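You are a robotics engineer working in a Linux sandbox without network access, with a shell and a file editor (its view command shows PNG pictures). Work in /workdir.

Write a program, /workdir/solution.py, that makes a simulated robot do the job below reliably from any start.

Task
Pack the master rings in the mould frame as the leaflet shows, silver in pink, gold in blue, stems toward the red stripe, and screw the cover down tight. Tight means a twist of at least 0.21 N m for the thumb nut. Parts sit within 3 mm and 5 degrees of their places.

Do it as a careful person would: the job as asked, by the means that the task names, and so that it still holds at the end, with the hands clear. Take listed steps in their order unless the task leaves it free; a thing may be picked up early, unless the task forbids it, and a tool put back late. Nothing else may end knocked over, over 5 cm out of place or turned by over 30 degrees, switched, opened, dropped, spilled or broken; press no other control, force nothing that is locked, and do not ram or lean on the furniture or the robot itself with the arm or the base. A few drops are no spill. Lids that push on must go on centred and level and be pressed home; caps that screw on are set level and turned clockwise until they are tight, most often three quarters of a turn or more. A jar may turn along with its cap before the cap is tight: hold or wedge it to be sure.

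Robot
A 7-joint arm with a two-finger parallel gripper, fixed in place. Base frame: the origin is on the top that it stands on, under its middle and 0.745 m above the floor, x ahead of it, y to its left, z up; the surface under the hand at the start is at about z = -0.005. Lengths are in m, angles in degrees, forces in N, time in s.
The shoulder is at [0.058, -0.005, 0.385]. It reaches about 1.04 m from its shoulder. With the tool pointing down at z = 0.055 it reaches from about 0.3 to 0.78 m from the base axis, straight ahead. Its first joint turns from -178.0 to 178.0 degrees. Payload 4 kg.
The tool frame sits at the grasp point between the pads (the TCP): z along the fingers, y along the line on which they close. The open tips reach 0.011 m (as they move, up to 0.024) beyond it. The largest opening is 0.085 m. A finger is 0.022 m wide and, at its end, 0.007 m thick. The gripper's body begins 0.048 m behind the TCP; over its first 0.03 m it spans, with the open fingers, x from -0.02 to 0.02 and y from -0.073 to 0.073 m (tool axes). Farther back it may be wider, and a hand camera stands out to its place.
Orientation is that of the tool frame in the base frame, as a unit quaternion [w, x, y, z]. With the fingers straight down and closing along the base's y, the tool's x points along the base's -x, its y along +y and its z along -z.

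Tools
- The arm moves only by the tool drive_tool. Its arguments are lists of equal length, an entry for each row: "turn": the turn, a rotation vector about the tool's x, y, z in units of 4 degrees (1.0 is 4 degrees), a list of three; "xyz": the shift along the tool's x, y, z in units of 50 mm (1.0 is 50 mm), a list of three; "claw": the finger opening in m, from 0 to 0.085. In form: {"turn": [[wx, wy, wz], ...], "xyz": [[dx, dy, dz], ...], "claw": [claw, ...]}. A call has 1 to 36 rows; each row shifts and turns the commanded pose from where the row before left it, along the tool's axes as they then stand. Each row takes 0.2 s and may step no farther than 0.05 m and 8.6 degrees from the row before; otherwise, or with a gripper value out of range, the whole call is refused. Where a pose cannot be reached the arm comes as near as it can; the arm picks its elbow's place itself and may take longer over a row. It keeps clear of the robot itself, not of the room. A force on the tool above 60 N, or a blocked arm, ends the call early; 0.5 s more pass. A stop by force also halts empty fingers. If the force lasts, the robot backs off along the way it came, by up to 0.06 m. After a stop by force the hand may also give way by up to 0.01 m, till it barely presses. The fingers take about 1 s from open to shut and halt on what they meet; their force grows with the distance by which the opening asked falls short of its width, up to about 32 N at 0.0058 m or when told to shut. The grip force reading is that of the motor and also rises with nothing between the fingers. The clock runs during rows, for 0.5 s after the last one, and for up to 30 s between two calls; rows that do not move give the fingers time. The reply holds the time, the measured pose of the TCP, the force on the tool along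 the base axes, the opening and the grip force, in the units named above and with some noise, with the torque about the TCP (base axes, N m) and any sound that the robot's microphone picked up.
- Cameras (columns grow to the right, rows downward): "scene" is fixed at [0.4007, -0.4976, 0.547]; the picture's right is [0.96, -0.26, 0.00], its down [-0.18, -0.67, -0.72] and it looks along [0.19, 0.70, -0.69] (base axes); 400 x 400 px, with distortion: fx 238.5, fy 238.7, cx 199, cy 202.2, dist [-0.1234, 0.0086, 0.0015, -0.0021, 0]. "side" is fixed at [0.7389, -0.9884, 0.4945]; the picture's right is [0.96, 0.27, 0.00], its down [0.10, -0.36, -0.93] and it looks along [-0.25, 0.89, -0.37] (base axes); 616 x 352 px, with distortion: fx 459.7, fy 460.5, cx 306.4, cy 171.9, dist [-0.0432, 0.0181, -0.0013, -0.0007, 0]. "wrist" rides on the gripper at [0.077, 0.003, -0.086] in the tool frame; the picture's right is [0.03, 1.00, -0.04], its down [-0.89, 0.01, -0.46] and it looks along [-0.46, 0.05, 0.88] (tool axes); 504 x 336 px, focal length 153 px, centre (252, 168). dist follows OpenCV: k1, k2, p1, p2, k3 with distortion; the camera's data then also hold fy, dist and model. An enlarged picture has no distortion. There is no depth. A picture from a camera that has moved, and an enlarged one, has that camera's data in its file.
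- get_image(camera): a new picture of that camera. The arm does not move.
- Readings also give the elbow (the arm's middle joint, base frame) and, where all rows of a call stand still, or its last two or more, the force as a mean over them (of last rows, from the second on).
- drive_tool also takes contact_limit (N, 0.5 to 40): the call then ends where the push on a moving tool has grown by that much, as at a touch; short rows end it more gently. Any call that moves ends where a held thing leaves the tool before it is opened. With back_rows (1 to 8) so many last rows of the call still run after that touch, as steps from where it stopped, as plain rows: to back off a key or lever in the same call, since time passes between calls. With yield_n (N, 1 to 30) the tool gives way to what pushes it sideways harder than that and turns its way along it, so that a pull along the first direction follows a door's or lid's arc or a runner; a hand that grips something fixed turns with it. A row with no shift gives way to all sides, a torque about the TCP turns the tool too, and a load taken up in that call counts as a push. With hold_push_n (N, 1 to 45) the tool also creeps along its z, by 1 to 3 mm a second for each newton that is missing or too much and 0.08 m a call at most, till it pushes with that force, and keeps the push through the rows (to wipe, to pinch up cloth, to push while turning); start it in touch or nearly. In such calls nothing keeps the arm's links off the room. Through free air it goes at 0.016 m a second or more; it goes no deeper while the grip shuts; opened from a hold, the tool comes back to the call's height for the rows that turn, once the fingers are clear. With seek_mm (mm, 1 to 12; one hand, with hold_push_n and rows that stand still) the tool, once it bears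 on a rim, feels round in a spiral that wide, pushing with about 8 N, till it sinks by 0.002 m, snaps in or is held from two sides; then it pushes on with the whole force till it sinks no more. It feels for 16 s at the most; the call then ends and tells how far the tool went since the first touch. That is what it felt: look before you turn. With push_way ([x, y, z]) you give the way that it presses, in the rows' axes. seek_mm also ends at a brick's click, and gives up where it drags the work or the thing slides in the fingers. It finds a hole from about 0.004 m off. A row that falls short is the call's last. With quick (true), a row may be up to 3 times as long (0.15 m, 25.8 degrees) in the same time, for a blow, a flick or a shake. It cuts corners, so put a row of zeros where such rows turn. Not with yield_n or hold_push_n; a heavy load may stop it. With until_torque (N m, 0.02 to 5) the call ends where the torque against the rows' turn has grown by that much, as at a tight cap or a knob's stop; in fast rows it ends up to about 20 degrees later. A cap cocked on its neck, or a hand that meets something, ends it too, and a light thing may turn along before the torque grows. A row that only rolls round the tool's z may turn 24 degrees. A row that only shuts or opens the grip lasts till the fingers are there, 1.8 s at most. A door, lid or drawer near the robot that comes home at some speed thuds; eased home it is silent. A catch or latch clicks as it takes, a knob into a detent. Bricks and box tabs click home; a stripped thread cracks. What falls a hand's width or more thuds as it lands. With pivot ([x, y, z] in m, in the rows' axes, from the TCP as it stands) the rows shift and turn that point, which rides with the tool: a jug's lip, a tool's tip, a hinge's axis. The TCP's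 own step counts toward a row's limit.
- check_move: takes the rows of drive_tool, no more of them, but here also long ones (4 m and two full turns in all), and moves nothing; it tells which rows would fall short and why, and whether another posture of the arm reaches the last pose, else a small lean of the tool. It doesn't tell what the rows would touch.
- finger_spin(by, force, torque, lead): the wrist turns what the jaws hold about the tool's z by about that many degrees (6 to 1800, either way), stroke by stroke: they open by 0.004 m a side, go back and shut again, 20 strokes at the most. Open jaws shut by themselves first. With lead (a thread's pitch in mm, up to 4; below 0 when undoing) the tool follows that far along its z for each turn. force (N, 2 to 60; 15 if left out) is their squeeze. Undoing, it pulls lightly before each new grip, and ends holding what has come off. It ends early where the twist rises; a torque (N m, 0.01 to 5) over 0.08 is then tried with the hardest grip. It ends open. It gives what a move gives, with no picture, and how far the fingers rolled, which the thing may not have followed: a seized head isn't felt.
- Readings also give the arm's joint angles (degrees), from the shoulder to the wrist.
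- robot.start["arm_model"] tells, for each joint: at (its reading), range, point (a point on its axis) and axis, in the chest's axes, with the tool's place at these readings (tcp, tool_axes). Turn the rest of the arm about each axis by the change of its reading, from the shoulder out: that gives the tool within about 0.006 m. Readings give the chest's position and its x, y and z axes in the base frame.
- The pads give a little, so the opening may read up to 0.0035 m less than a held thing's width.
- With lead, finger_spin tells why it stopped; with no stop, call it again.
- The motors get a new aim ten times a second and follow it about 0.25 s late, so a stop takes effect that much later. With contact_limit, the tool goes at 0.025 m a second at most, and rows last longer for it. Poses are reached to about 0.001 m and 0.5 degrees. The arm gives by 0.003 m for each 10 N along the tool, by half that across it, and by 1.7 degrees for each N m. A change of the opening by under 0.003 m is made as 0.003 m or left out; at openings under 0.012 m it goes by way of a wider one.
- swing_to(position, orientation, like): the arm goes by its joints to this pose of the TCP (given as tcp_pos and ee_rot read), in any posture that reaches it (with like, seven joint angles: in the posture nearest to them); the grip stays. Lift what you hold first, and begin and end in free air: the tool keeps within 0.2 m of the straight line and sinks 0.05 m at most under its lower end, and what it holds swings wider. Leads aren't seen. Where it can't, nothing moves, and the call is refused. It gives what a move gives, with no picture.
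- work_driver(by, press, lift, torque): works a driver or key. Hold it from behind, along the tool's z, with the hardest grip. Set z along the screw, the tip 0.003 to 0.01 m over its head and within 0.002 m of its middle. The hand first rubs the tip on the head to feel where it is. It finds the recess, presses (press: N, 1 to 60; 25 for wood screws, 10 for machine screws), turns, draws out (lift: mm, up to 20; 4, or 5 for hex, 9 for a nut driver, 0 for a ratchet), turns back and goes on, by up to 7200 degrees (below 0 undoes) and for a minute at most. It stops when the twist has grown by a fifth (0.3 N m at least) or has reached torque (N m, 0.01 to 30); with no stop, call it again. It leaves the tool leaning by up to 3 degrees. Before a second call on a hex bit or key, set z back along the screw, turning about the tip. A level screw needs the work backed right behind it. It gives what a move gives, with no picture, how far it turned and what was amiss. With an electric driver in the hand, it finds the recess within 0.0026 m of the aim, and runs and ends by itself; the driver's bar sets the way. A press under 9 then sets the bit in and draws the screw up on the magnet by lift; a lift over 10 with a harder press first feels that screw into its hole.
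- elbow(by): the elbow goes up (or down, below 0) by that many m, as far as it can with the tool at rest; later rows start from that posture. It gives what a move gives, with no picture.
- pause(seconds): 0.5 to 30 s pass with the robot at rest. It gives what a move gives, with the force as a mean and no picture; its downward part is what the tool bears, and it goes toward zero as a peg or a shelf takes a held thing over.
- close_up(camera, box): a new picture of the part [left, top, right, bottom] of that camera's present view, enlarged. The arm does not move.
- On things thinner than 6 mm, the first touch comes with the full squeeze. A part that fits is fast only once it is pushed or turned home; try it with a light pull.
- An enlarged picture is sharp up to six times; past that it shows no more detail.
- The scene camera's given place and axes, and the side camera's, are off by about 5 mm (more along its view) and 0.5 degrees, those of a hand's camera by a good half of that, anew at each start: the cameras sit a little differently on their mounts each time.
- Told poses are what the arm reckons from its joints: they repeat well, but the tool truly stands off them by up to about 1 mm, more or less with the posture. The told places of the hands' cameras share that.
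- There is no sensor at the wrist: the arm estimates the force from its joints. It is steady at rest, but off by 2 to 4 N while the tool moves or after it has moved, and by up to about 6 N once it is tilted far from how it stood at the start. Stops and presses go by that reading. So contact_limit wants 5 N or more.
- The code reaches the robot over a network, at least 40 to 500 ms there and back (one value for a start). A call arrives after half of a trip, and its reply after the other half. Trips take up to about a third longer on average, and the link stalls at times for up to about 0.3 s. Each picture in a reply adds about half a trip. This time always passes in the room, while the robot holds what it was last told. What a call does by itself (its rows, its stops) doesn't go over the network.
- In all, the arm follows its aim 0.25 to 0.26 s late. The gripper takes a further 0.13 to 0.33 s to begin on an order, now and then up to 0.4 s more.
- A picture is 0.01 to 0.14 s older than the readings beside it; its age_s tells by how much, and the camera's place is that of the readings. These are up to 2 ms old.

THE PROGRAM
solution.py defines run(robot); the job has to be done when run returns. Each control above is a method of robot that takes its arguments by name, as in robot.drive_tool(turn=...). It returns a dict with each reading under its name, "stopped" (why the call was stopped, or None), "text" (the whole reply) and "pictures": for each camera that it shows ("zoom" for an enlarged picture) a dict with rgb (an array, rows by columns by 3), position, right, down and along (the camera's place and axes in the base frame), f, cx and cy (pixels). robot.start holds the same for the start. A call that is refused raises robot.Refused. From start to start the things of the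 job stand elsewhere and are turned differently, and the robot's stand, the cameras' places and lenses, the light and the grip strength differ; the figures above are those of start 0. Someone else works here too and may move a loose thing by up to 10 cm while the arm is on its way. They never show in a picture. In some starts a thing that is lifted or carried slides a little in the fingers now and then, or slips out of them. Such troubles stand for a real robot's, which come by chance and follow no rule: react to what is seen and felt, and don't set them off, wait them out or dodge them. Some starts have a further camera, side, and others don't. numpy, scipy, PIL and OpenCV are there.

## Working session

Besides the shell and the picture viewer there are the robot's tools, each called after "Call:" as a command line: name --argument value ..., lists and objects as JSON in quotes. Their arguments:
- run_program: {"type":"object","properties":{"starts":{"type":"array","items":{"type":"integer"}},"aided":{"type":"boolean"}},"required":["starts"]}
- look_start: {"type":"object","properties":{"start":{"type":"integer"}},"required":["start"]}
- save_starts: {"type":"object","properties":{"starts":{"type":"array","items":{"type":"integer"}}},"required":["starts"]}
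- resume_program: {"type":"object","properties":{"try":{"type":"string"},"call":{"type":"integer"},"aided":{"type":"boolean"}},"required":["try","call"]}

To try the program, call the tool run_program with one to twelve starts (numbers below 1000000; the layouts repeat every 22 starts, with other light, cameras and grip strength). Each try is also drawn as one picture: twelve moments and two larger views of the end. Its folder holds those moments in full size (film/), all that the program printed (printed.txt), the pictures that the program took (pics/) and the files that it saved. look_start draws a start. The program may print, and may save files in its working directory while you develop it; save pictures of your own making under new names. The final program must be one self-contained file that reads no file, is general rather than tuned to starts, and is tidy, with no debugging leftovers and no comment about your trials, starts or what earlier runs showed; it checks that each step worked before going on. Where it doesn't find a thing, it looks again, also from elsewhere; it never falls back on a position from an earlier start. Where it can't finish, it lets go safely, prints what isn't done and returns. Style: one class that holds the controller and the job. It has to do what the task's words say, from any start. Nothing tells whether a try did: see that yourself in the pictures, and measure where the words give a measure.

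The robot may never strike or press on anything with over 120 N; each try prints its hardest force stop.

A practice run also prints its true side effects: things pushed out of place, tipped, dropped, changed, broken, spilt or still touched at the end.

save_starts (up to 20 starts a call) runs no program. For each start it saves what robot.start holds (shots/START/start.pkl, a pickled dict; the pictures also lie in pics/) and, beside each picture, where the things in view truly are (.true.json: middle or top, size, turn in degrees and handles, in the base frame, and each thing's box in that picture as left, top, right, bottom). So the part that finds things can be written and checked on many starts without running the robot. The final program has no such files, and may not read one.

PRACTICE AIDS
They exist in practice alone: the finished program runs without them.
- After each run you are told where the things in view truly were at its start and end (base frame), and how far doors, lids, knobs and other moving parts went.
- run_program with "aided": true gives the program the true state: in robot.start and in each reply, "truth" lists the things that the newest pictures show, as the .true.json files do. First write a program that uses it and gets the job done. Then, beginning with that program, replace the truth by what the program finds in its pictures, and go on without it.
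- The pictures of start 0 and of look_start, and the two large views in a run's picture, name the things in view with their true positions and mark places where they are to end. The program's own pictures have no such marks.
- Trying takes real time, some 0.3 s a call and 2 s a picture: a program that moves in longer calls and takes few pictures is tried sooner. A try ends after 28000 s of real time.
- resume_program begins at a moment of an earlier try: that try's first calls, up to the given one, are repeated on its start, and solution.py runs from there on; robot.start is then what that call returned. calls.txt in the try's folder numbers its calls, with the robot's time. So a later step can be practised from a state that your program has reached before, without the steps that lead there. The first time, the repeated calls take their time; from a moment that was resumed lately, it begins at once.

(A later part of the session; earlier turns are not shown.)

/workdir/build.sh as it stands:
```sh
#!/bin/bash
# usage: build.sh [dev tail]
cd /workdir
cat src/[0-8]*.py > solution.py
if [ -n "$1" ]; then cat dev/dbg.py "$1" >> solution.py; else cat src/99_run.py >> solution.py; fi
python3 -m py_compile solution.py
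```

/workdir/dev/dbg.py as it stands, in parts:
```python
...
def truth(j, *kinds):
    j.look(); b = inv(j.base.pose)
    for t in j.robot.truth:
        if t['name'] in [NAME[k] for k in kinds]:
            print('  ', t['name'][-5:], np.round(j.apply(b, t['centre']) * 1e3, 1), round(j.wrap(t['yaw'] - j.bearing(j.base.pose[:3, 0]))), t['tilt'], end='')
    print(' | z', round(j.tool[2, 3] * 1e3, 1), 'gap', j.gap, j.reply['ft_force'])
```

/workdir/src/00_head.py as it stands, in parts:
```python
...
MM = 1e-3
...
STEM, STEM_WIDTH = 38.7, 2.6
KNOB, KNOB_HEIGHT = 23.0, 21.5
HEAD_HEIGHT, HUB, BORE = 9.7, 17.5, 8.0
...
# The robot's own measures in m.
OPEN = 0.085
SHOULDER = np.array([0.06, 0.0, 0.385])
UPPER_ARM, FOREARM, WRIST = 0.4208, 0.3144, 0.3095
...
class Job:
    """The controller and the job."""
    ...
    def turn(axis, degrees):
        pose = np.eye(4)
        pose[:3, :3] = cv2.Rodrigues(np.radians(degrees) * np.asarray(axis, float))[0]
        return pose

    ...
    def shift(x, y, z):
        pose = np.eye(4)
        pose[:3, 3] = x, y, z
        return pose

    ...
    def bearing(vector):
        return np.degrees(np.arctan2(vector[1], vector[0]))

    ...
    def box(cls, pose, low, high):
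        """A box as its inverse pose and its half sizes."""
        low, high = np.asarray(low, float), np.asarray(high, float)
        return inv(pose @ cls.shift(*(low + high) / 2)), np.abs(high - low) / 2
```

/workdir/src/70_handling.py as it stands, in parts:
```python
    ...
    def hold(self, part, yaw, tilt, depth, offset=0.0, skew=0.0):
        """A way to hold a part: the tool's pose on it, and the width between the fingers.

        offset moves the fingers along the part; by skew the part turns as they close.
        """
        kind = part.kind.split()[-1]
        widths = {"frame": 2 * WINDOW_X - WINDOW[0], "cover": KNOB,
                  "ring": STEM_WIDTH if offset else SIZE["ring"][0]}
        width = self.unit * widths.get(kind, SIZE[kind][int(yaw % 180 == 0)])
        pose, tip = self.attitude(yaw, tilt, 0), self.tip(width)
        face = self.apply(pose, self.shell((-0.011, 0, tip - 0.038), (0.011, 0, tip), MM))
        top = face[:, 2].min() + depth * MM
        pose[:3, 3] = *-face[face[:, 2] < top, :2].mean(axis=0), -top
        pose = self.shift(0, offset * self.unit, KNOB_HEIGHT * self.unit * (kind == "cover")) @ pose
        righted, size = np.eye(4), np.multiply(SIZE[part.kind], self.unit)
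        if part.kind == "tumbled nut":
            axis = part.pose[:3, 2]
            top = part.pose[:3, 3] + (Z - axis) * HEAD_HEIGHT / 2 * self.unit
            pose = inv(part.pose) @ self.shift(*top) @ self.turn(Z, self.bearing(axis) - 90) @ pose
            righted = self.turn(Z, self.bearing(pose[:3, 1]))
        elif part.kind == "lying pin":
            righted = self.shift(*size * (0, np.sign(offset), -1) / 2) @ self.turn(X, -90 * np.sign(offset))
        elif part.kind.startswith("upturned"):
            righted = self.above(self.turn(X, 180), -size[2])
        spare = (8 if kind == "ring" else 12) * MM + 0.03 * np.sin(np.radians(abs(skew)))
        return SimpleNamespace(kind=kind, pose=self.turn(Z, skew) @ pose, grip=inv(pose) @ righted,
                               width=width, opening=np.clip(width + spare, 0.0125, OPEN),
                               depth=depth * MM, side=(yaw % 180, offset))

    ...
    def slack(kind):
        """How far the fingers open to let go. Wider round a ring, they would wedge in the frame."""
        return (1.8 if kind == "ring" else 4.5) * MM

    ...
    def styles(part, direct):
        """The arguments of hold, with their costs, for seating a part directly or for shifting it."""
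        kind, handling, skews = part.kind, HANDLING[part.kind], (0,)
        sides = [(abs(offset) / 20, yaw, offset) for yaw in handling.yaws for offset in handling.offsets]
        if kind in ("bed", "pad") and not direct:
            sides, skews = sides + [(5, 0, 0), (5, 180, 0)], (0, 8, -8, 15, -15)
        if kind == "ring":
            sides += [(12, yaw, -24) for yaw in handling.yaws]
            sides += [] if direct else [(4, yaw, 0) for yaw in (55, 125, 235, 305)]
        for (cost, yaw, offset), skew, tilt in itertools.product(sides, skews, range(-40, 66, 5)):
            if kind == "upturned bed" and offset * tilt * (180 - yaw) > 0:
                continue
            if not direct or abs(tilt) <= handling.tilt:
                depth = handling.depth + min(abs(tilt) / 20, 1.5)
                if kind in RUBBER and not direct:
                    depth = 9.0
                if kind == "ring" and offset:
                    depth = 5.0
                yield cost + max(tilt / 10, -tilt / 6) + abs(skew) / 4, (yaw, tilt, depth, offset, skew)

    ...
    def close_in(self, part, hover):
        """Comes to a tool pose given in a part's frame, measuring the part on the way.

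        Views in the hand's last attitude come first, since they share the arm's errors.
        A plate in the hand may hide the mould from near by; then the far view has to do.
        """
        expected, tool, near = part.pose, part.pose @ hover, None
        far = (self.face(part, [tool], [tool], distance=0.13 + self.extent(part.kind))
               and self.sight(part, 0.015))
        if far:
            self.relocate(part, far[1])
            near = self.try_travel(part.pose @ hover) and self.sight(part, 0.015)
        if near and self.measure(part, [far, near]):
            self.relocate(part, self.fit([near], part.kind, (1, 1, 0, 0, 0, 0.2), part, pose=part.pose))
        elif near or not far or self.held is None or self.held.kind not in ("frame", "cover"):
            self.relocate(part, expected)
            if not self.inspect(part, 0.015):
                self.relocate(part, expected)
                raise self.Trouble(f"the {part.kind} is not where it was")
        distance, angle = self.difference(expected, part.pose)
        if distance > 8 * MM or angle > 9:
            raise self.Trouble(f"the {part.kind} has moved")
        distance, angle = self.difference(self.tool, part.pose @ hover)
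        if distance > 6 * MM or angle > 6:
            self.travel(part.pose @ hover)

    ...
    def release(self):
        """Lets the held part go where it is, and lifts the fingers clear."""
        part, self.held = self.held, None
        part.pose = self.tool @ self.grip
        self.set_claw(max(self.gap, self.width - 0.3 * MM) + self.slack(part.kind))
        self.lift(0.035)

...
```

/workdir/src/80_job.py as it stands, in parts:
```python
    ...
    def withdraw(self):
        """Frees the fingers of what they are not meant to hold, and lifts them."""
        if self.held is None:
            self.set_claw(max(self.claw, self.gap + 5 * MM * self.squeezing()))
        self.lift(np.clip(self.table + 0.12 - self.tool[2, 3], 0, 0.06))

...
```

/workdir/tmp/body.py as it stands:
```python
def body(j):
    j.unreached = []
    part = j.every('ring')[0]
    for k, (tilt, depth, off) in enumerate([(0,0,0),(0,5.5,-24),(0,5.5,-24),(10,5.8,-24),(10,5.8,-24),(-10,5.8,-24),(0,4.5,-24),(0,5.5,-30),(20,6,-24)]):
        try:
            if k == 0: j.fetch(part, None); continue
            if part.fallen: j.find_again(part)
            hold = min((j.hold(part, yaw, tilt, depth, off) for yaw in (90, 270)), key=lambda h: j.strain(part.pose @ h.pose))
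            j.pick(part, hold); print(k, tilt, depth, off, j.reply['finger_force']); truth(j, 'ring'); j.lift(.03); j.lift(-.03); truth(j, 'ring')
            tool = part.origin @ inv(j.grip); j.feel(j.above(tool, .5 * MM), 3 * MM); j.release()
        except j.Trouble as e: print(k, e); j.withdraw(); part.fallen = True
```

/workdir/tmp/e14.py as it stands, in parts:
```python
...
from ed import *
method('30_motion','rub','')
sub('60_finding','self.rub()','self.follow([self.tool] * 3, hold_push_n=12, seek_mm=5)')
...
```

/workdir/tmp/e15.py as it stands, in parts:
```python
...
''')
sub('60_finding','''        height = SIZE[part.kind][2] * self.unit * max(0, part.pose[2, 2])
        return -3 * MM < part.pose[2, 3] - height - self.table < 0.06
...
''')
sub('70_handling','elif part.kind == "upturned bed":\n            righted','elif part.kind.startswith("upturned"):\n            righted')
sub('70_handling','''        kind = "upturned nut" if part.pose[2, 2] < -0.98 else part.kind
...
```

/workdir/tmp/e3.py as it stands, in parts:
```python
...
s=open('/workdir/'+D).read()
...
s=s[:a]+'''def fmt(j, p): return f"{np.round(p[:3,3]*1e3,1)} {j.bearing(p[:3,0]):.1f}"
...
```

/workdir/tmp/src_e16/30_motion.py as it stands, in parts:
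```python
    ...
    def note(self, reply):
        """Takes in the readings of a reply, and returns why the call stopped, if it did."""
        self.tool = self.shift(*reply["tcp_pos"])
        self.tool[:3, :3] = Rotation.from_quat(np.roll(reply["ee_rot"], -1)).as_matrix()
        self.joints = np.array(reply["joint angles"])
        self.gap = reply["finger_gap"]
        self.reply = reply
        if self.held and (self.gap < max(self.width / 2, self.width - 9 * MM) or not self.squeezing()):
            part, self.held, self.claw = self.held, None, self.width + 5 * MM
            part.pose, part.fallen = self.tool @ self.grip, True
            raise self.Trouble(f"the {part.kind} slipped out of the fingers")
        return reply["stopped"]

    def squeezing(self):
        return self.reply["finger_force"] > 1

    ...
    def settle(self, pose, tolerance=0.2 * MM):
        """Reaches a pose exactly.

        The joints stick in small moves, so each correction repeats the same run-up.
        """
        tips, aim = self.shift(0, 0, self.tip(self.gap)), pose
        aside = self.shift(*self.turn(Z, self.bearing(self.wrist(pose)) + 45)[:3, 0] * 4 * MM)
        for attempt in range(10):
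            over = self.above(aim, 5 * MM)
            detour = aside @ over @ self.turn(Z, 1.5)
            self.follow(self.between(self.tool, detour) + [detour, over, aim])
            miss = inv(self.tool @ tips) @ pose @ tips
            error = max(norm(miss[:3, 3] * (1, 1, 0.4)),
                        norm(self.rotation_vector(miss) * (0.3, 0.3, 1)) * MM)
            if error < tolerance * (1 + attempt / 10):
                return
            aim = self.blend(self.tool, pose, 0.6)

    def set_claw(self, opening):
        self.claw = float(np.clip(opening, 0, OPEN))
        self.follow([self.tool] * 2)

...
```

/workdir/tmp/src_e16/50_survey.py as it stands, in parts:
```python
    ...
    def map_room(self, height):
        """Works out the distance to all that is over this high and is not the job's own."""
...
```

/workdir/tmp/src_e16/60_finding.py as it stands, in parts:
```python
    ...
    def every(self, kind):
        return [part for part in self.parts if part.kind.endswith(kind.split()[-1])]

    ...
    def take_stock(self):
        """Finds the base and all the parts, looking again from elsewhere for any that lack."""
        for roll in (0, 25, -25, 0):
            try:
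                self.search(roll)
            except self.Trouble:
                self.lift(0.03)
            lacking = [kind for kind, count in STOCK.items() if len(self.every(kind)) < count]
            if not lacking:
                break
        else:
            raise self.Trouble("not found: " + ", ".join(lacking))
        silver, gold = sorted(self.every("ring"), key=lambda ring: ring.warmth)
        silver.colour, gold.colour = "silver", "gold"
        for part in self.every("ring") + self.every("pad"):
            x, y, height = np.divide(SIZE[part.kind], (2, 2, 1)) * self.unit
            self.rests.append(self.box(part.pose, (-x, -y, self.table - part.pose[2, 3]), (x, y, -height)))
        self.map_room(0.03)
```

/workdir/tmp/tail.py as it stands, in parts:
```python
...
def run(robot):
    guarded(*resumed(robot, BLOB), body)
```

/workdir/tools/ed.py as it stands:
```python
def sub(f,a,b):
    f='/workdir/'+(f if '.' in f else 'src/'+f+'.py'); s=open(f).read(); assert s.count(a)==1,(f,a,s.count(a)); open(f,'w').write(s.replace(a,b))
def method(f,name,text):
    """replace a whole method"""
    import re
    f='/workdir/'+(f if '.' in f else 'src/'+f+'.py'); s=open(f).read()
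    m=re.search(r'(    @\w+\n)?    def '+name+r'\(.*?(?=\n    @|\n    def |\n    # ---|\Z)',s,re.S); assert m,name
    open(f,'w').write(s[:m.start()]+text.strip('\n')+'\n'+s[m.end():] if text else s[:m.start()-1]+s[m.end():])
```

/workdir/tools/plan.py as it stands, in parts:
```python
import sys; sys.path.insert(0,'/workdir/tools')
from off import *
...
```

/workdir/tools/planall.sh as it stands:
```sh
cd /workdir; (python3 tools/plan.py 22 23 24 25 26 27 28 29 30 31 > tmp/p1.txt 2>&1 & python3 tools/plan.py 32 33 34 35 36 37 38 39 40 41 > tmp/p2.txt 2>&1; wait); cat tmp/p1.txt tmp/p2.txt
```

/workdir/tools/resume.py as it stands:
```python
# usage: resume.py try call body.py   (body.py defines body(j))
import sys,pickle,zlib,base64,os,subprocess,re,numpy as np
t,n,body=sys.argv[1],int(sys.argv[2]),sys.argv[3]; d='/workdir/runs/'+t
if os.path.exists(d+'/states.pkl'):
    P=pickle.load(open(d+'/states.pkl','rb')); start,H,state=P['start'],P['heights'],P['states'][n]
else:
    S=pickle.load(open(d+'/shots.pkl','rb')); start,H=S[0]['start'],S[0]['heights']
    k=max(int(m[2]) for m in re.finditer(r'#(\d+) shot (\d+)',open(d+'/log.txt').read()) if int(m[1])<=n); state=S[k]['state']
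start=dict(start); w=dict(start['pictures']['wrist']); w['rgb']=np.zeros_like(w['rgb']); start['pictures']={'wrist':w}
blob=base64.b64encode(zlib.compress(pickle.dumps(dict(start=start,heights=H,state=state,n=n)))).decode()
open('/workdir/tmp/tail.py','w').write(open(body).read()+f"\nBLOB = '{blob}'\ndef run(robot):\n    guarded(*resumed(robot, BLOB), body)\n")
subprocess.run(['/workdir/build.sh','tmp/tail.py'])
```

Call:
resume_program --try "031_start47" --call 367 --aided true

```text
start 47: the program ran to its end; ended at 765 s after 194 calls; force stops 0; side effects: none; picture: runs/049_start47/film.png
truly, at the start (base frame, m): mould clamp base middle [0.351, 0.073, 0.025], turned -127.0 degrees; double mould frame middle [0.483, 0.301, 0.007], turned -130.0 degrees; cover plate middle [0.122, -0.146, 0.011], turned 28.0 degrees; guide pin middle [0.385, -0.161, 0.021], turned 63.0 degrees; rubber bed middle [0.718, 0.256, 0.003], turned 107.0 degrees; master ring middle [0.482, -0.023, 0.019], turned -151.0 degrees; rubber pad middle [0.745, 0.14, 0.013], turned -105.0 degrees; guide pin middle [0.357, -0.187, 0.021], turned -40.0 degrees; rubber bed middle [0.285, 0.244, 0.003], turned 159.0 degrees; master ring middle [0.534, 0.003, 0.019], turned -154.0 degrees; rubber pad middle [0.217, -0.255, 0.013], turned -135.0 degrees; thumb nut middle [0.431, -0.117, 0.005], turned 47.0 degrees; thumb nut middle [0.242, -0.324, 0.005], turned -16.0 degrees
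truly, at the end (base frame, m): mould clamp base middle [0.351, 0.073, 0.025], turned -127.0 degrees; double mould frame middle [0.352, 0.073, 0.02], turned 53.0 degrees; cover plate middle [0.122, -0.146, 0.011], turned 28.0 degrees; guide pin middle [0.381, 0.051, 0.023], turned -34.0 degrees; rubber bed middle [0.718, 0.256, 0.003], turned 107.0 degrees; master ring middle [0.481, -0.023, 0.019], turned -151.0 degrees; rubber pad middle [0.745, 0.14, 0.013], turned -105.0 degrees; guide pin middle [0.322, 0.095, 0.023], turned 56.0 degrees; rubber bed middle [0.285, 0.244, 0.003], turned 159.0 degrees; master ring middle [0.446, 0.29, 0.001], turned -143.0 degrees; rubber pad middle [0.217, -0.255, 0.013], turned -135.0 degrees; thumb nut middle [0.431, -0.117, 0.005], turned 47.0 degrees; thumb nut middle [0.242, -0.324, 0.005], turned -16.0 degrees; ring rest middle [0.514, -0.022, 0.009], turned -154.0 degrees; wooden block middle [0.745, 0.14, 0.004], turned -105.0 degrees
1 0 5.5 -24 20.6
    ring [ -2.6 160.8   8. ] -24 0    ring [-215.7  -49.4   23. ] -23 0 | z 55.6 gap 0.0028 [-1.9, -0.8, -0.6]
    ring [ -2.6 160.8   8. ] -24 0    ring [-215.7  -49.4   23. ] -23 0 | z 54.8 gap 0.0028 [-0.7, -0.1, 2.5]
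2 0 5.5 -24 20.2
    ring [ -2.6 160.8   8. ] -24 0    ring [-217.5  -52.    25. ] -22 0 | z 57.7 gap 0.0028 [0.3, -1.6, -0.6]
    ring [ -2.6 160.8   8. ] -24 0    ring [-217.5  -52.    25. ] -22 0 | z 57.3 gap 0.0028 [-2.2, -1.9, 2.7]
3 10 5.8 -24 20.8
    ring [ -2.6 160.8   8. ] -24 0    ring [-214.5  -50.9   17. ] -24 1 | z 50.3 gap 0.0028 [-0.6, -0.5, -0.3]
    ring [ -2.6 160.8   8. ] -24 0    ring [-213.7  -50.3   16. ] -23 1 | z 49.8 gap 0.0028 [-1.2, -0.1, 3.1]
4 the ring has moved
5 -10 5.8 -24 21.2
    ring [ -2.6 160.8   8. ] -24 0    ring [-225.8  -44.5   25. ] -12 0 | z 58.9 gap 0.0028 [-1.7, -1.9, -1.6]
    ring [ -2.6 160.8   8. ] -24 0    ring [-224.4  -44.7   24. ] -12 0 | z 58.0 gap 0.0028 [-1.4, -0.9, 1.5]
6 0 4.5 -24 20.8
    ring [ -2.6 160.8   8. ] -24 0    ring [-226.7  -51.5   24. ] -8 0 | z 56.8 gap 0.0028 [-2.5, -0.9, -1.6]
    ring [ -2.6 160.8   8. ] -24 0    ring [-227.5  -52.1   24. ] -8 0 | z 56.8 gap 0.0028 [-2.3, -1.3, 1.5]
7 0 5.5 -30 20.4
    ring [ -2.6 160.8   8. ] -24 0    ring [-228.1  -46.3   20. ] -16 1 | z 52.5 gap 0.0025 [-2.0, -1.0, -1.4]
    ring [ -2.6 160.8   8. ] -24 0    ring [-228.9  -46.9   20. ] -16 1 | z 52.5 gap 0.0025 [-2.2, 0.2, 0.8]
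8 the ring has moved
real 152 cpu 4 MB 212
```

```bash
cd /workdir && L=runs/049_start47/log.txt; grep -E 'pick/feel|pick/lift|release|close_in ring|measure ring|TROUBLE' $L | cut -c1-200 | sed -n '12,32p'
```

```text
#418 t592.7 release/lift 5  [439.5 282.7  57.7] q [ 36  52   0 101   0  27 -96] F [-0.4, -2.0, -0.6] M [0.2, 0.19, -0.07] gap 2.5 20.5 
DBG measure ring [450.3 265.    3.7] -149.5 True TRUE [ 0.2 -0.3  0.3] yaw -0.5 tilt 0/0 cpu 0.0
DBG close_in ring [450.2 265.1   3.7] -149.5 TRUE [ 0.1 -0.1  0.3] yaw -0.5 tilt 0/0 cpu 0.2
#425 t599.8 pick/feel 3 {'contact_limit': 7} [437.8 286.   22.1] q [ 37  56   0 100   0  24 -96] F [-0.9, -0.6, 2.3] M [0.08, 0.06, 0.05] gap 12.9 0.1 
#428 t604.0 pick/lift 5  [438.3 285.2  57.7] q [ 37  52   0 101   0  28 -96] F [0.3, -1.6, -0.6] M [0.22, 0.19, -0.07] gap 2.8 20.2 
#434 t610.8 release/set_claw 2  [437.8 285.3  22.8] q [ 38  56   1 101  -1  23 -95] F [0.0, -0.7, 2.4] M [-0.01, 0.15, 0.01] gap 2.8 21.0 
#435 t612.4 release/lift 5  [437.9 285.7  56.4] q [ 38  52   1 102  -2  27 -95] F [-1.4, -1.9, -0.6] M [0.06, 0.01, 0.03] gap 3.9 0.1 stopped in row 5: the held thing left the tool; the commanded pose
DBG measure ring [450.4 264.8   2.8] -150.2 True TRUE [ 0.4 -0.5  1.3] yaw 0.2 tilt 0/0 cpu 0.0
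DBG close_in ring [450.4 264.9   2.8] -150.2 TRUE [ 0.4 -0.4  1.3] yaw 0.2 tilt 0/0 cpu 0.1
#447 t626.1 pick/feel 3 {'contact_limit': 7} [437.2 287.8  23.6] q [  51   57   11   99    2   27 -106] F [-2.4, -2.3, 5.1] M [0.16, -0.09, 0.32] gap 12.0 0.1 
#459 t643.0 pick/lift 5  [436.5 284.7  50.3] q [  52   54   12   99    1   30 -105] F [-0.6, -0.5, -0.3] M [0.01, 0.15, -0.1] gap 2.8 20.8 
#465 t649.2 release/set_claw 2  [437.6 287.8  24.3] q [  51   57   11   99    1   27 -106] F [-2.3, -1.4, 0.7] M [0.07, 0.03, 0.16] gap 2.8 20.5 
#466 t650.8 release/lift 5  [437.6 288.1  59.1] q [  51   53   12  100    1   30 -105] F [-1.1, -0.6, -1.7] M [-0.07, 0.07, -0.02] gap 2.8 20.7 
DBG measure ring [461.9 268.2   3.2] -138.9 True TRUE [ 1.1 -0.1  0.8] yaw -0.1 tilt 0/0 cpu 0.0
DBG TROUBLE the ring has moved run/pick/close_in
DBG measure ring [462.1 268.3   4. ] -138.8 True TRUE [ 1.2 -0.2 -0.1] yaw -0.2 tilt 0/0 cpu 0.0
DBG measure ring [462.  268.1   3.9] -138.9 True TRUE [ 1.1 -0.3  0.1] yaw -0.1 tilt 0/0 cpu 0.0
DBG close_in ring [462.  268.1   3.9] -138.9 TRUE [ 1.  -0.2  0.1] yaw -0.1 tilt 0/0 cpu 0.2
#494 t682.1 pick/feel 3 {'contact_limit': 7} [447.7 284.1  23.5] q [ 29  57  -1  98 -19  28 -62] F [-1.1, 0.6, 1.7] M [-0.18, 0.02, 0.07] gap 12.9 0.0 
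#498 t687.9 pick/lift 5  [448.7 284.8  58.9] q [ 30  53   0  98 -18  32 -63] F [-1.7, -1.9, -1.6] M [0.16, -0.09, -0.18] gap 2.8 21.2 
#504 t694.7 release/set_claw 2  [448.1 284.5  24.2] q [ 29  57  -1  97 -19  29 -62] F [-0.2, -0.4, 3.0] M [-0.15, 0.11, 0.06] gap 2.8 21.1 
```

```bash
cd /workdir && python3 - <<'E'
import sys; sys.path.insert(0,'/workdir/tools')
from ed import *
sub('00_head','OPEN = 0.085\n','NARROW, OPEN = 0.0125, 0.085\n')
sub('00_head','KNOB, KNOB_HEIGHT','RING_REST = ((-58.0, -19.0, 0.0), (58.0, 19.0, 8.0))\nKNOB, KNOB_HEIGHT')
sub('70_handling','width + spare, 0.0125, OPEN','width + spare, NARROW, OPEN')
sub('70_handling','self.set_claw(max(self.gap, self.width - 0.3 * MM) + self.slack(part.kind))','self.set_claw(max(NARROW, max(self.gap, self.width - 0.3 * MM) + self.slack(part.kind)))')
sub('30_motion','self.held, None, self.width + 5 * MM','self.held, None, max(NARROW, self.width + 5 * MM)')
sub('80_job','self.set_claw(max(self.claw, self.gap + 5 * MM * self.squeezing()))','self.set_claw(max(NARROW, self.claw, self.gap + 5 * MM * self.squeezing()))')
sub('30_motion','"""Reaches a pose exactly.\n','"""Reaches a pose exactly, unless something is in the way.\n')
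sub('30_motion','if error < tolerance * (1 + attempt / 10):','if error < tolerance * (1 + attempt / 10) or self.reply["ft_force"][2] > 8:')
sub('70_handling','''        elif part.kind.startswith("upturned"):''','''        elif kind == "ring" and offset:
            stem = self.shift(0, 0, -size[2] / 2)
            pose = stem @ self.turn(Y, self.bearing(part.pose[2, 2::-2])) @ inv(stem) @ pose
        elif part.kind.startswith("upturned"):''')
sub('70_handling','[(12, yaw, -24)','[(8, yaw, -24)')
sub('70_handling','''                    depth = 5.0
''','''                    depth += 0.8
''')
sub('70_handling','''        if distance > 8 * MM or angle > 9:''','''        if distance > 8 * MM or angle > (14 if part.fallen else 9):''')
sub('60_finding','''        self.map_room(0.03)''','''        span = (gold.pose - silver.pose)[:2, 3]
        if norm(span) < 0.08:
            plate = self.shift(*silver.pose[:2, 3] + span / 2, self.table) @ self.turn(Z, self.bearing(span))
            self.rests.append(self.box(plate, *np.multiply(RING_REST, self.unit)))
        self.map_room(0.03)''')
E
cat > dev/t_rings.py <<'E'
def body(j):
    j.unreached = []
    silver, gold = j.every('ring'); span = (gold.pose - silver.pose)[:2, 3]
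    j.rests.append(j.box(j.shift(*silver.pose[:2, 3] + span / 2, j.table) @ j.turn(Z, j.bearing(span)), *np.multiply(RING_REST, j.unit)))
    Job.take_stock = lambda s: None
    j.steps = [s for s in j.steps if s[0] == 'ring'][:1]
    j.run(); truth(j, 'ring', 'bed')
E
python3 tools/resume.py 046_start84 852 dev/t_rings.py; export OMP_NUM_THREADS=1; sh tools/planall.sh | grep ring
```

```text
0 frame(r0.14,35):t-25 2/0; bed(r0.47,-84):t0 2/15; bed(r0.28,6):t0 0/10; ring(r0.44,-11):RELAY t0 0; -> r0.28 t0 ; ring(r0.45,-13):t-10 9/6; pad(r0.83,-90):RELAY t25 0; -> r0.28 t0 
2 ring(r0.50,11):t15 1/10; pad(r0.85,54):RELAY t45 2; -> r0.28 t0 ; nut(r0.85,27):t45 10/0
10 ring(r0.74,62):t10 1/8; ring(r0.69,61):t0 0/7; pad(r0.88,42):RELAY t50 2; -> r0.68 t0 
12 bed(r0.44,29):t10 8/0; ring(r0.50,81):t0 0/7; ring(r0.44,80):t0 0/7; pad(r0.86,47):RELAY t45 1; -> r0.63 t0 ; cover(r0.19,51):t-20 0/0
```

Call:
resume_program --try "046_start84" --call 852 --aided true

```text
start 84: the program ran to its end; ended at 1691 s after 221 calls; force stops 0; side effects: none; picture: runs/050_start84/film.png
truly, at the start (base frame, m): mould clamp base middle [0.339, -0.202, 0.021], turned -15.0 degrees; double mould frame middle [0.24, 0.015, 0.004], turned -63.0 degrees; cover plate middle [0.393, -0.43, 0.007], turned -74.0 degrees; guide pin middle [0.612, -0.134, 0.017], turned 62.0 degrees; rubber bed middle [0.439, 0.002, 0.0], turned -39.0 degrees; master ring middle [0.668, -0.258, 0.018], turned 118.0 degrees; rubber pad middle [0.381, 0.149, 0.011], turned -19.0 degrees; guide pin middle [0.575, -0.124, 0.017], turned -113.0 degrees; rubber bed middle [0.312, 0.244, 0.0], turned -103.0 degrees; master ring middle [0.693, -0.314, 0.018], turned 114.0 degrees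; rubber pad middle [0.595, -0.356, 0.011], turned -75.0 degrees; thumb nut middle [0.681, -0.478, 0.002], turned -23.0 degrees; thumb nut middle [0.725, -0.239, 0.002], turned -55.0 degrees; wooden block middle [0.595, -0.356, 0.001], turned -75.0 degrees; pin block middle [0.552, -0.118, 0.002], turned 165.0 degrees; ring rest middle [0.667, -0.292, 0.007], turned 114.0 degrees
truly, at the end (base frame, m): mould clamp base middle [0.339, -0.202, 0.021], turned -15.0 degrees; double mould frame middle [0.339, -0.201, 0.017], turned 165.0 degrees; cover plate middle [0.393, -0.43, 0.007], turned -74.0 degrees; guide pin middle [0.348, -0.167, 0.019], turned -15.0 degrees; rubber bed middle [0.31, -0.194, 0.014], turned -15.0 degrees; master ring middle [0.309, -0.195, 0.016], turned 164.0 degrees; rubber pad middle [0.381, 0.149, 0.011], turned -19.0 degrees; guide pin middle [0.33, -0.236, 0.019], turned 135.0 degrees; rubber bed middle [0.369, -0.21, 0.014], turned -15.0 degrees; master ring middle [0.693, -0.303, 0.007], turned 145.0 degrees; rubber pad middle [0.595, -0.356, 0.011], turned -75.0 degrees; thumb nut middle [0.681, -0.478, 0.002], turned -23.0 degrees; thumb nut middle [0.725, -0.239, 0.002], turned -55.0 degrees; pin block middle [0.552, -0.118, 0.002], turned 165.0 degrees; wooden block middle [0.595, -0.356, 0.001], turned -75.0 degrees; ring rest middle [0.665, -0.292, 0.007], turned 115.0 degrees
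The mould is packed, and both nuts are tight.
   r bed [-29.7  -0.6   6.2] 0 0    ring [-30.4  -1.9   8.2] 179 180   r bed [31.4 -0.6  6.2] 0 0    ring [368.5  -5.3  -0.8] 160 54 | z 114.8 gap 0.013 [-0.5, 0.9, 0.3]
real 282 cpu 58 MB 212
```

```bash
cd /workdir && grep -E 'TROUBLE|find_again ring|choose_hold|close_in ring|pick/lift' runs/050_start84/log.txt | cut -c1-180
```

```text
DBG choose_hold ring yaw 90 tilt 0 direct True cpu 0.5
DBG close_in ring [ 702.4 -291.5    0.3] 157.4 TRUE [-0.5 -0.2  0.5] yaw 179.6 tilt 180/2 cpu 8.3
DBG TROUBLE the fingers do not get round the ring run/run/assemble/install/fetch/pick
DBG find_again ring True [ 702.4 -291.2   -2. ] 157.5 cpu 7.4
DBG choose_hold ring yaw -90 tilt 15 direct True cpu 0.5
DBG TROUBLE the hand did not arrive (it fell short) run/run/assemble/install/fetch/pick/close_in/try_travel/arrive
DBG find_again ring True [ 702.5 -291.7   -0.8] 157.8 cpu 6.3
DBG choose_hold ring yaw 55 tilt 5 direct False cpu 0.5
DBG TROUBLE the ring has moved run/run/assemble/install/fetch/pick/close_in
DBG find_again ring True [ 702.3 -291.2    0.2] 159.3 cpu 7.5
DBG choose_hold ring yaw 55 tilt 5 direct False cpu 0.6
DBG close_in ring [ 702.4 -291.5   -1. ] 157.4 TRUE [-0.3 -0.   0.5] yaw 179.6 tilt 180/6 cpu 7.7
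#1007 t1591.0 assemble/install/fetch/pick/lift 5  [ 702.1 -292.5   54.3] q [ -25   79    4   29   -5   73 -120] F [1.3, 1.2, -0.1] M [-0.26, 0.27, -0.09] gap 22.0 23.0 
DBG choose_hold ring yaw 90 tilt 0 direct True cpu 0.2
DBG close_in ring [439.1   2.    0. ] 178.7 TRUE [0.4 0.5 0.9] yaw -179.7 tilt 180/0 cpu 0.2
#1038 t1636.7 assemble/install/fetch/pick/lift 5  [439.1   2.1  55.9] q [ -1  47  -1 120   3  12 -94] F [0.5, -0.2, -1.4] M [-0.11, 0.02, -0.18] gap 21.6 22.3 
```

```bash
cd /workdir && cat build.sh && wc -l src/*.py && cat src/00_head.py src/40_paths.py
```

```text
#!/bin/bash
# usage: build.sh [dev tail]
cd /workdir
cat src/[0-8]*.py > solution.py
if [ -n "$1" ]; then cat dev/dbg.py "$1" >> solution.py; else cat src/99_run.py >> solution.py; fi
python3 -m py_compile solution.py
  202 src/00_head.py
  143 src/10_shapes.py
  337 src/20_vision.py
  147 src/30_motion.py
  140 src/40_paths.py
  137 src/50_survey.py
  279 src/60_finding.py
  340 src/70_handling.py
  152 src/80_job.py
    3 src/99_run.py
 1880 total
"""Packs two master rings in a double mould frame and screws the cover down."""
import itertools
from collections import namedtuple
from types import SimpleNamespace

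import cv2
import numpy as np
from numpy.linalg import inv, norm
from scipy import fft, ndimage
from scipy.spatial.transform import Rotation

MM = 1e-3
X, Y, Z = np.eye(3)
DOWN = np.diag([1.0, -1.0, -1.0, 1.0])

# The parts' proportions in mm; their common scale is measured on the base.
# A part's origin is the middle of its top face, and its -y faces the stripe.
SIZE = {
    "base": (184.0, 120.0, 13.0),
    "frame": (170.4, 92.9, 18.4),
    "cover": (170.4, 92.9, 4.6),
    "bed": (44.6, 69.8, 11.5),
    "upturned bed": (44.6, 69.8, 11.5),
    "pad": (44.5, 69.7, 6.6),
    "ring": (22.0, 22.0, 6.0),
    "pin": (7.4, 7.4, 38.6),
    "lying pin": (7.4, 38.6, 7.4),
    "nut": (28.2, 28.2, 14.5),
    "tumbled nut": (28.2, 28.2, 14.5),
    "upturned nut": (28.2, 28.2, 9.7),
    "block": (164.6, 42.8, 15.5),
}
STUD_X, STUD_HEIGHT = 75.6, 41.0
PIN_Y, PIN_END, HOLE_DEPTH = 36.9, 5.7, 7.4
WINDOW_X, WINDOW = 31.5, (45.7, 70.9)
RECESS_Y, RECESS, RECESS_DEPTH = 11.5, 23.7, 6.0
STEM, STEM_WIDTH = 38.7, 2.6
RING_REST = ((-58.0, -19.0, 0.0), (58.0, 19.0, 8.0))
KNOB, KNOB_HEIGHT = 23.0, 21.5
HEAD_HEIGHT, HUB, BORE = 9.7, 17.5, 8.0
ROUND, KEYED = ("pin", "nut", "tumbled nut", "upturned nut"), ("bed", "ring")
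RUBBER, SUNK = ("bed", "upturned bed", "pad"), ("bed", "ring", "pad")
# Half the width of the bright line along a shiny part.
GLEAM = {"ring": 1.1, "lying pin": 1.7}
# What a part may become by a fall.
TOPPLED = {"pin": ("lying pin", "pin"), "nut": ("tumbled nut", "upturned nut"),
           "bed": ("bed", "upturned bed")}
STOCK = {"base": 1, "frame": 1, "cover": 1, "nut": 2, "bed": 2, "pad": 2, "ring": 2, "block": 1, "pin": 2}
# How high the tops of the parts that wait on rests are over the table.
RAISED = {"pad": 19.0, "ring": 26.0, "pin": 42.0}

# How each kind is held: the turns of the hand on it, the fingers' offsets along it, how deep
# they take it, and the greatest tilt of the hand for seating it (degrees and mm).
Handling = namedtuple("Handling", "yaws offsets depth tilt")
ANY_WAY, ACROSS = range(0, 360, 15), (90, 270)
HANDLING = {
    "pin": Handling(ANY_WAY, (0,), 12.0, 50),
    "lying pin": Handling(ACROSS, (10, -10), 5.2, 65),
    "frame": Handling(ACROSS, (0,), 15.0, 40),
    "bed": Handling(ACROSS, (0, 8, -8, 15, -15), 4.5, 25),
    "upturned bed": Handling(ACROSS, (15, -15), 9.0, -1),
    "ring": Handling(ACROSS, (0,), 3.7, 15),
    "pad": Handling(ACROSS, (0, 8, -8, 15, -15), 3.3, 10),
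    "cover": Handling(ANY_WAY, (0,), 15.0, 40),
    "nut": Handling(ANY_WAY, (0,), 9.0, 50),
    "tumbled nut": Handling(ACROSS, (5, -6), 12.0, -1),
    "upturned nut": Handling(ANY_WAY, (0,), 7.0, -1),
}
# How high over its seat a part meets the mould, and how near it has to get to be let go (mm).
ENTRY = {"pin": (HOLE_DEPTH, 2.5), "frame": (STUD_HEIGHT, 5.0), "bed": (18.4, 15.0),
         "ring": (RECESS_DEPTH, 5.8), "pad": (6.9, 5.4), "cover": (22.6, 4.0), "nut": (9.0, 4.0)}
# Where a part is tried in turn: mm from its seat, in a direction from the fingers' width.
NUDGES = [(distance, direction + side)
          for distance, direction in ((0, 0), (0.8, 0), (0.7, 90), (1.8, 0), (1.5, 60), (1.5, 120), (3, 0), (4.3, 0))
          for side in (0, 180)]
PITCH, NUT_TRAVEL = 1.25, 9.0
# How a fallen part may lean, in degrees about its x and y.
LEANS = ((0, 0), (15, 0), (-15, 0), (0, 12), (0, -12))
# How a held part may have slid: along the fingers' width and down (mm), and round (degrees).
SLIDES = [*itertools.product((0,), (0, 2, 4, 6, 8, 11), (0, 6, -6, 12, -12, 20, -20)),
          *itertools.product((3, -3, 6, -6), (0,), (0,))]
STROKE_STEP = 8.25
SEATED = 1.1 * MM
TIGHT = 0.21
ATTEMPTS = 9

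# The leaflet's order: each part's kind and colour, and its seat on the base in mm.
STEPS = (
    ("pin", None, (0, PIN_Y, 31.2)), ("pin", None, (0, -PIN_Y, 31.2)),
    ("frame", None, (0, 0, 18.4)),
    ("bed", "pink", (-WINDOW_X, 0, 11.5)), ("bed", "blue", (WINDOW_X, 0, 11.5)),
    ("ring", "silver", (-WINDOW_X, RECESS_Y, 11.5)), ("ring", "gold", (WINDOW_X, RECESS_Y, 11.5)),
    ("pad", "pink", (-WINDOW_X, 0, 18.1)), ("pad", "blue", (WINDOW_X, 0, 18.1)),
    ("cover", None, (0, 0, 23.0)),
    ("nut", None, (STUD_X, 0, 37.5)), ("nut", None, (-STUD_X, 0, 37.5)),
)

# The robot's own measures in m.
NARROW, OPEN = 0.0125, 0.085
SHOULDER = np.array([0.06, 0.0, 0.385])
UPPER_ARM, FOREARM, WRIST = 0.4208, 0.3144, 0.3095
NEAREST, FARTHEST = 0.252, 0.728
STAND = (((-0.095, -0.125, 0.06), (0.118, 0.214, 0.1)),
         ((0.015, -0.045, 0.1), (0.105, 0.045, 0.3)),
         ((-0.095, 0.125, 0.1), (-0.03, 0.195, 1.0)))
ELBOW_FENCE = (((1, 0, 0), 0.11), ((1, -0.6, 0), 0.04))

# The grid on which the room is mapped.
CELL, CORNER, CELLS = 0.01, np.array([-0.6, -1.2, -0.04]), (190, 240, 56)


class Job:
    """The controller and the job."""

    class Trouble(Exception):
        """A step did not work out."""

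    def __init__(self, robot):
        self.robot = robot
        self.tool = self.joints = self.gap = self.reply = None
        self.base = self.held = self.grip = self.width = None
        self.note(robot.start)
        self.claw = OPEN
        model, chest = robot.start["arm_model"], self.shift(*robot.start["chest position"])
        chest[:3, :3] = np.transpose(robot.start["chest axes"])
        tool = self.shift(*model["tcp"])
        tool[:3, :3] = Rotation.from_matrix(np.transpose(model["tool_axes"])).as_matrix()
        self.arm = SimpleNamespace(
            at=np.array(model["at"]), limits=np.add(model["range"], (1, -1)).T,
            points=self.apply(chest, model["point"]), axes=model["axis"] @ chest[:3, :3].T,
            tool=chest @ tool)
        self.lens = self.develop(robot.start["pictures"]["wrist"])
        self.mount = inv(self.tool) @ self.lens.told
        self.correction = np.eye(4)
        self.unit, self.table = MM, -5 * MM
        self.parts, self.rests, self.vacated, self.unreached = [], [], [], []
        self.heights = self.field = None
        self.skins = {}
        self.steps, self.faults = list(STEPS), []

    # ------------------------------------------------------------ geometry

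    @staticmethod
    def turn(axis, degrees):
        pose = np.eye(4)
        pose[:3, :3] = cv2.Rodrigues(np.radians(degrees) * np.asarray(axis, float))[0]
        return pose

    @staticmethod
    def shift(x, y, z):
        pose = np.eye(4)
        pose[:3, 3] = x, y, z
        return pose

    @classmethod
    def motion(cls, step):
        """The pose for a shift in mm and a rotation vector in degrees."""
        return cls.shift(*np.multiply(step[:3], MM)) @ cls.turn(step[3:6], 1.0)

    @staticmethod
    def apply(pose, points):
        return np.asarray(points) @ pose[:3, :3].T + pose[:3, 3]

    @staticmethod
    def rotation_vector(pose):
        return Rotation.from_matrix(pose[:3, :3]).as_rotvec(degrees=True)

    @staticmethod
    def bearing(vector):
        return np.degrees(np.arctan2(vector[1], vector[0]))

    @staticmethod
    def wrap(degrees):
        return (degrees + 180.0) % 360.0 - 180.0

    @classmethod
    def difference(cls, first, second):
        """The distance in m and the angle in degrees between two poses."""
        step = inv(first) @ second
        return norm(step[:3, 3]), norm(cls.rotation_vector(step))

    @classmethod
    def attitude(cls, heading, tilt, roll):
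        """The tool pointing down and by tilt toward a heading, its camera side rolled from it."""
        return cls.turn(Z, heading) @ cls.turn(Y, -tilt) @ cls.turn(Z, roll) @ DOWN

    @classmethod
    def above(cls, pose, height):
        return cls.shift(0, 0, height) @ pose

    @classmethod
    def backed(cls, tool, distance):
        """The tool raised within the plane between its fingers."""
        way = Z - tool[:3, 1] * tool[2, 1]
        return cls.shift(*distance * way / norm(way)) @ tool

    @classmethod
    def box(cls, pose, low, high):
        """A box as its inverse pose and its half sizes."""
        low, high = np.asarray(low, float), np.asarray(high, float)
        return inv(pose @ cls.shift(*(low + high) / 2)), np.abs(high - low) / 2

    # --------------------------------------------------------------- paths

    @staticmethod
    def cheapest(options, extra, limit=np.inf):
        """Of (cost, option) pairs, the option whose cost and extra cost add up to the least."""
        chosen = None
        for cost, option in sorted(options, key=lambda pair: pair[0]):
            if cost >= limit:
                break
            cost += extra(option)
            if cost < limit:
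                limit, chosen = cost, option
        return chosen

    @staticmethod
    def shell(low, high, pitch):
        """Points all over the faces of a box."""
        ticks = [np.linspace(a, b, int(abs(b - a) / pitch) + 2) for a, b in zip(low, high)]
        points = np.stack(np.meshgrid(*ticks), axis=-1).reshape(-1, 3)
        return points[np.any((points == low) | (points == high), axis=1)]

    def skin(self, gap):
        """Points on the hand in the tool frame, and the margin that each needs."""
        key = round(gap, 3)
        if key not in self.skins:
            spans = self.hand_spans(key)
            ends = np.vstack([self.shell(*span, 6 * MM) for span in spans[:8]])
            body = np.vstack([self.shell(*span, 20 * MM) for span in spans[8:]])
            self.skins[key] = np.vstack([ends, body]), np.repeat([0, 4 * MM], [len(ends), len(body)])
        return self.skins[key]

    def load(self):
        """Points on the held part in the tool frame."""
        boxes = self.boxes(self.held.kind, self.grip) if self.held else []
        return np.vstack([np.zeros((0, 3))] + [
            self.apply(inv(inverse), self.shell(-half, half, 12 * MM))
            for inverse, half in boxes])

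    def distances(self, points, boxes):
        """How far each point is from the nearest box, as far as that is little."""
        least = np.full(len(points), np.inf)
        for inverse, half in boxes:
            beyond = np.abs(self.apply(inverse, points)) - half
            least = np.minimum(least, np.maximum(np.maximum(*beyond.T[:2]), beyond[:, 2]))
        return least

    def room(self, points):
        """How far each point is from the tall things in the room."""
        return ndimage.map_coordinates(self.field, ((points - CORNER) / CELL - 0.5).T, order=1,
                                       mode="nearest")

    def risk(self, tool, gap, boxes, load=(), margin=3 * MM):
        """A cost for coming near things: 0 when well clear, and 10 at a touch."""
        points, margins = self.skin(gap)
        points = self.apply(tool, np.vstack([points, *load]))
        margins = np.pad(margins, (0, len(points) - len(margins)))
        near = (np.minimum(self.distances(points, boxes), points[:, 2] - self.table) - margins).min()
        far = self.room(points).min() - margin
        closeness = np.clip(1 - near / margin, 0, 2)
        return 10 * (closeness ** 2 * max(1, closeness) + 2 * max(0, 1 - far / 0.04) ** 3)

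    def strain(self, tool):
        """A cost for a posture near the arm's limits, near tall things, or near one that failed."""
        joints = self.posture(tool)
        if joints is None:
            return np.inf
        span = norm(self.wrist(tool))
        forearm = np.linspace(*self.chain(joints)[1][[3, 5]], 12)
        failures = sum(np.less(self.difference(tool, goal), (0.1, 25)).all() for goal in self.unreached)
        return (max(0, span - 0.7, 0.28 - span) / 0.015 + (max(0, abs(joints[6]) - 135) / 10) ** 2
                + max(0, abs(joints[5]) - 100, -joints[1]) / 5 + 8 * failures
                + 10 * max(0, 2 - self.room(forearm).min() / 0.05) ** 2)

    def way_up(self, pose, height, boxes, load):
        """Waypoints from a pose to where the hand and its load are this high over the table."""
        lowest = self.apply(pose, np.vstack([self.skin(self.gap)[0], load]))[:, 2].min()
        options = []
        for distance, heading in [(0, 0), *itertools.product((0.04, 0.08, 0.12), range(0, 360, 30))]:
            aside = self.shift(*self.turn(Z, heading)[:3, 0] * distance) @ pose
            top = self.above(aside, max(0, self.table + height - lowest))
            wrist = self.wrist(top)
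            reach = np.sqrt(max(0.09, (FARTHEST - 2 * MM) ** 2 - wrist[2] ** 2))
            top[:2, 3] -= wrist[:2] * max(0, 1 - reach / norm(wrist[:2]))
            options.append((100 * distance, (aside, top)))

        def danger(way):
            if any(self.posture(stop) is None for stop in way if not np.allclose(stop, pose)):
                return np.inf
            return sum(self.risk(tool, self.gap, boxes, [load], 8 * MM)
                       for tool in self.between(pose, way[0], 0.02) + self.between(*way, 0.02))

        return self.cheapest(options, danger)

    def travel(self, goal):
        if not self.try_travel(goal):
            raise self.Trouble("there is no clear way")

    def try_travel(self, goal):
        """Goes to a pose in free air by the lowest clear way. Tells whether there was one."""
        boxes, load = self.scenery(), self.load()

        def danger(tools):
            return max(self.risk(tool, self.gap, boxes, [load], 8 * MM) for tool in tools)

        allowed = danger([self.tool, goal]) + 0.2
        distance, angle = self.difference(self.tool, goal)
        straight = self.between(self.tool, goal, 0.015)
        if (distance < 0.25 and angle < 12 and danger(straight) < allowed
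                and all(np.isfinite(self.strain(tool)) for tool in straight)):
            self.arrive(goal, self.move(goal))
            return True
        routes = []
        for height in np.arange(0.075, 0.45, 0.04):
            out, back = (self.way_up(pose, height, boxes, load) for pose in (self.tool, goal))
            if out is None or back is None:
                continue
            start, end = self.reach(out[1], self.joints, False), self.posture(back[1])
            if end is None:
                continue
            start = self.joints if start is None else start
            arms = [self.chain(joints) for joints in np.linspace(start, end, 50)]
            forearms = np.vstack([np.linspace(*points[[3, 5]], 12) for _, points, _ in arms])
            cost = danger([arm[0] for arm in arms]) + max(0, 0.1 - self.room(forearms).min()) * 100
            routes.append((cost, out, end, back))
            if cost < 0.05:
                break
        if not routes or min(route[0] for route in routes) > allowed + 2:
            return False
        _, out, end, back = min(routes, key=lambda route: route[0])
        self.arrive(goal, self.follow(self.between(self.tool, out[0]) + self.between(*out))
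                    or self.swing(end)
                    or self.follow(self.between(self.tool, back[0]) + self.between(back[0], goal)))
        return True

    def arrive(self, goal, stopped):
        distance, angle = self.difference(self.tool, goal)
        if stopped or distance > 8 * MM or angle > 3:
            self.unreached.append(goal)
            raise self.Trouble(f"the hand did not arrive ({stopped or 'it fell short'})")
```

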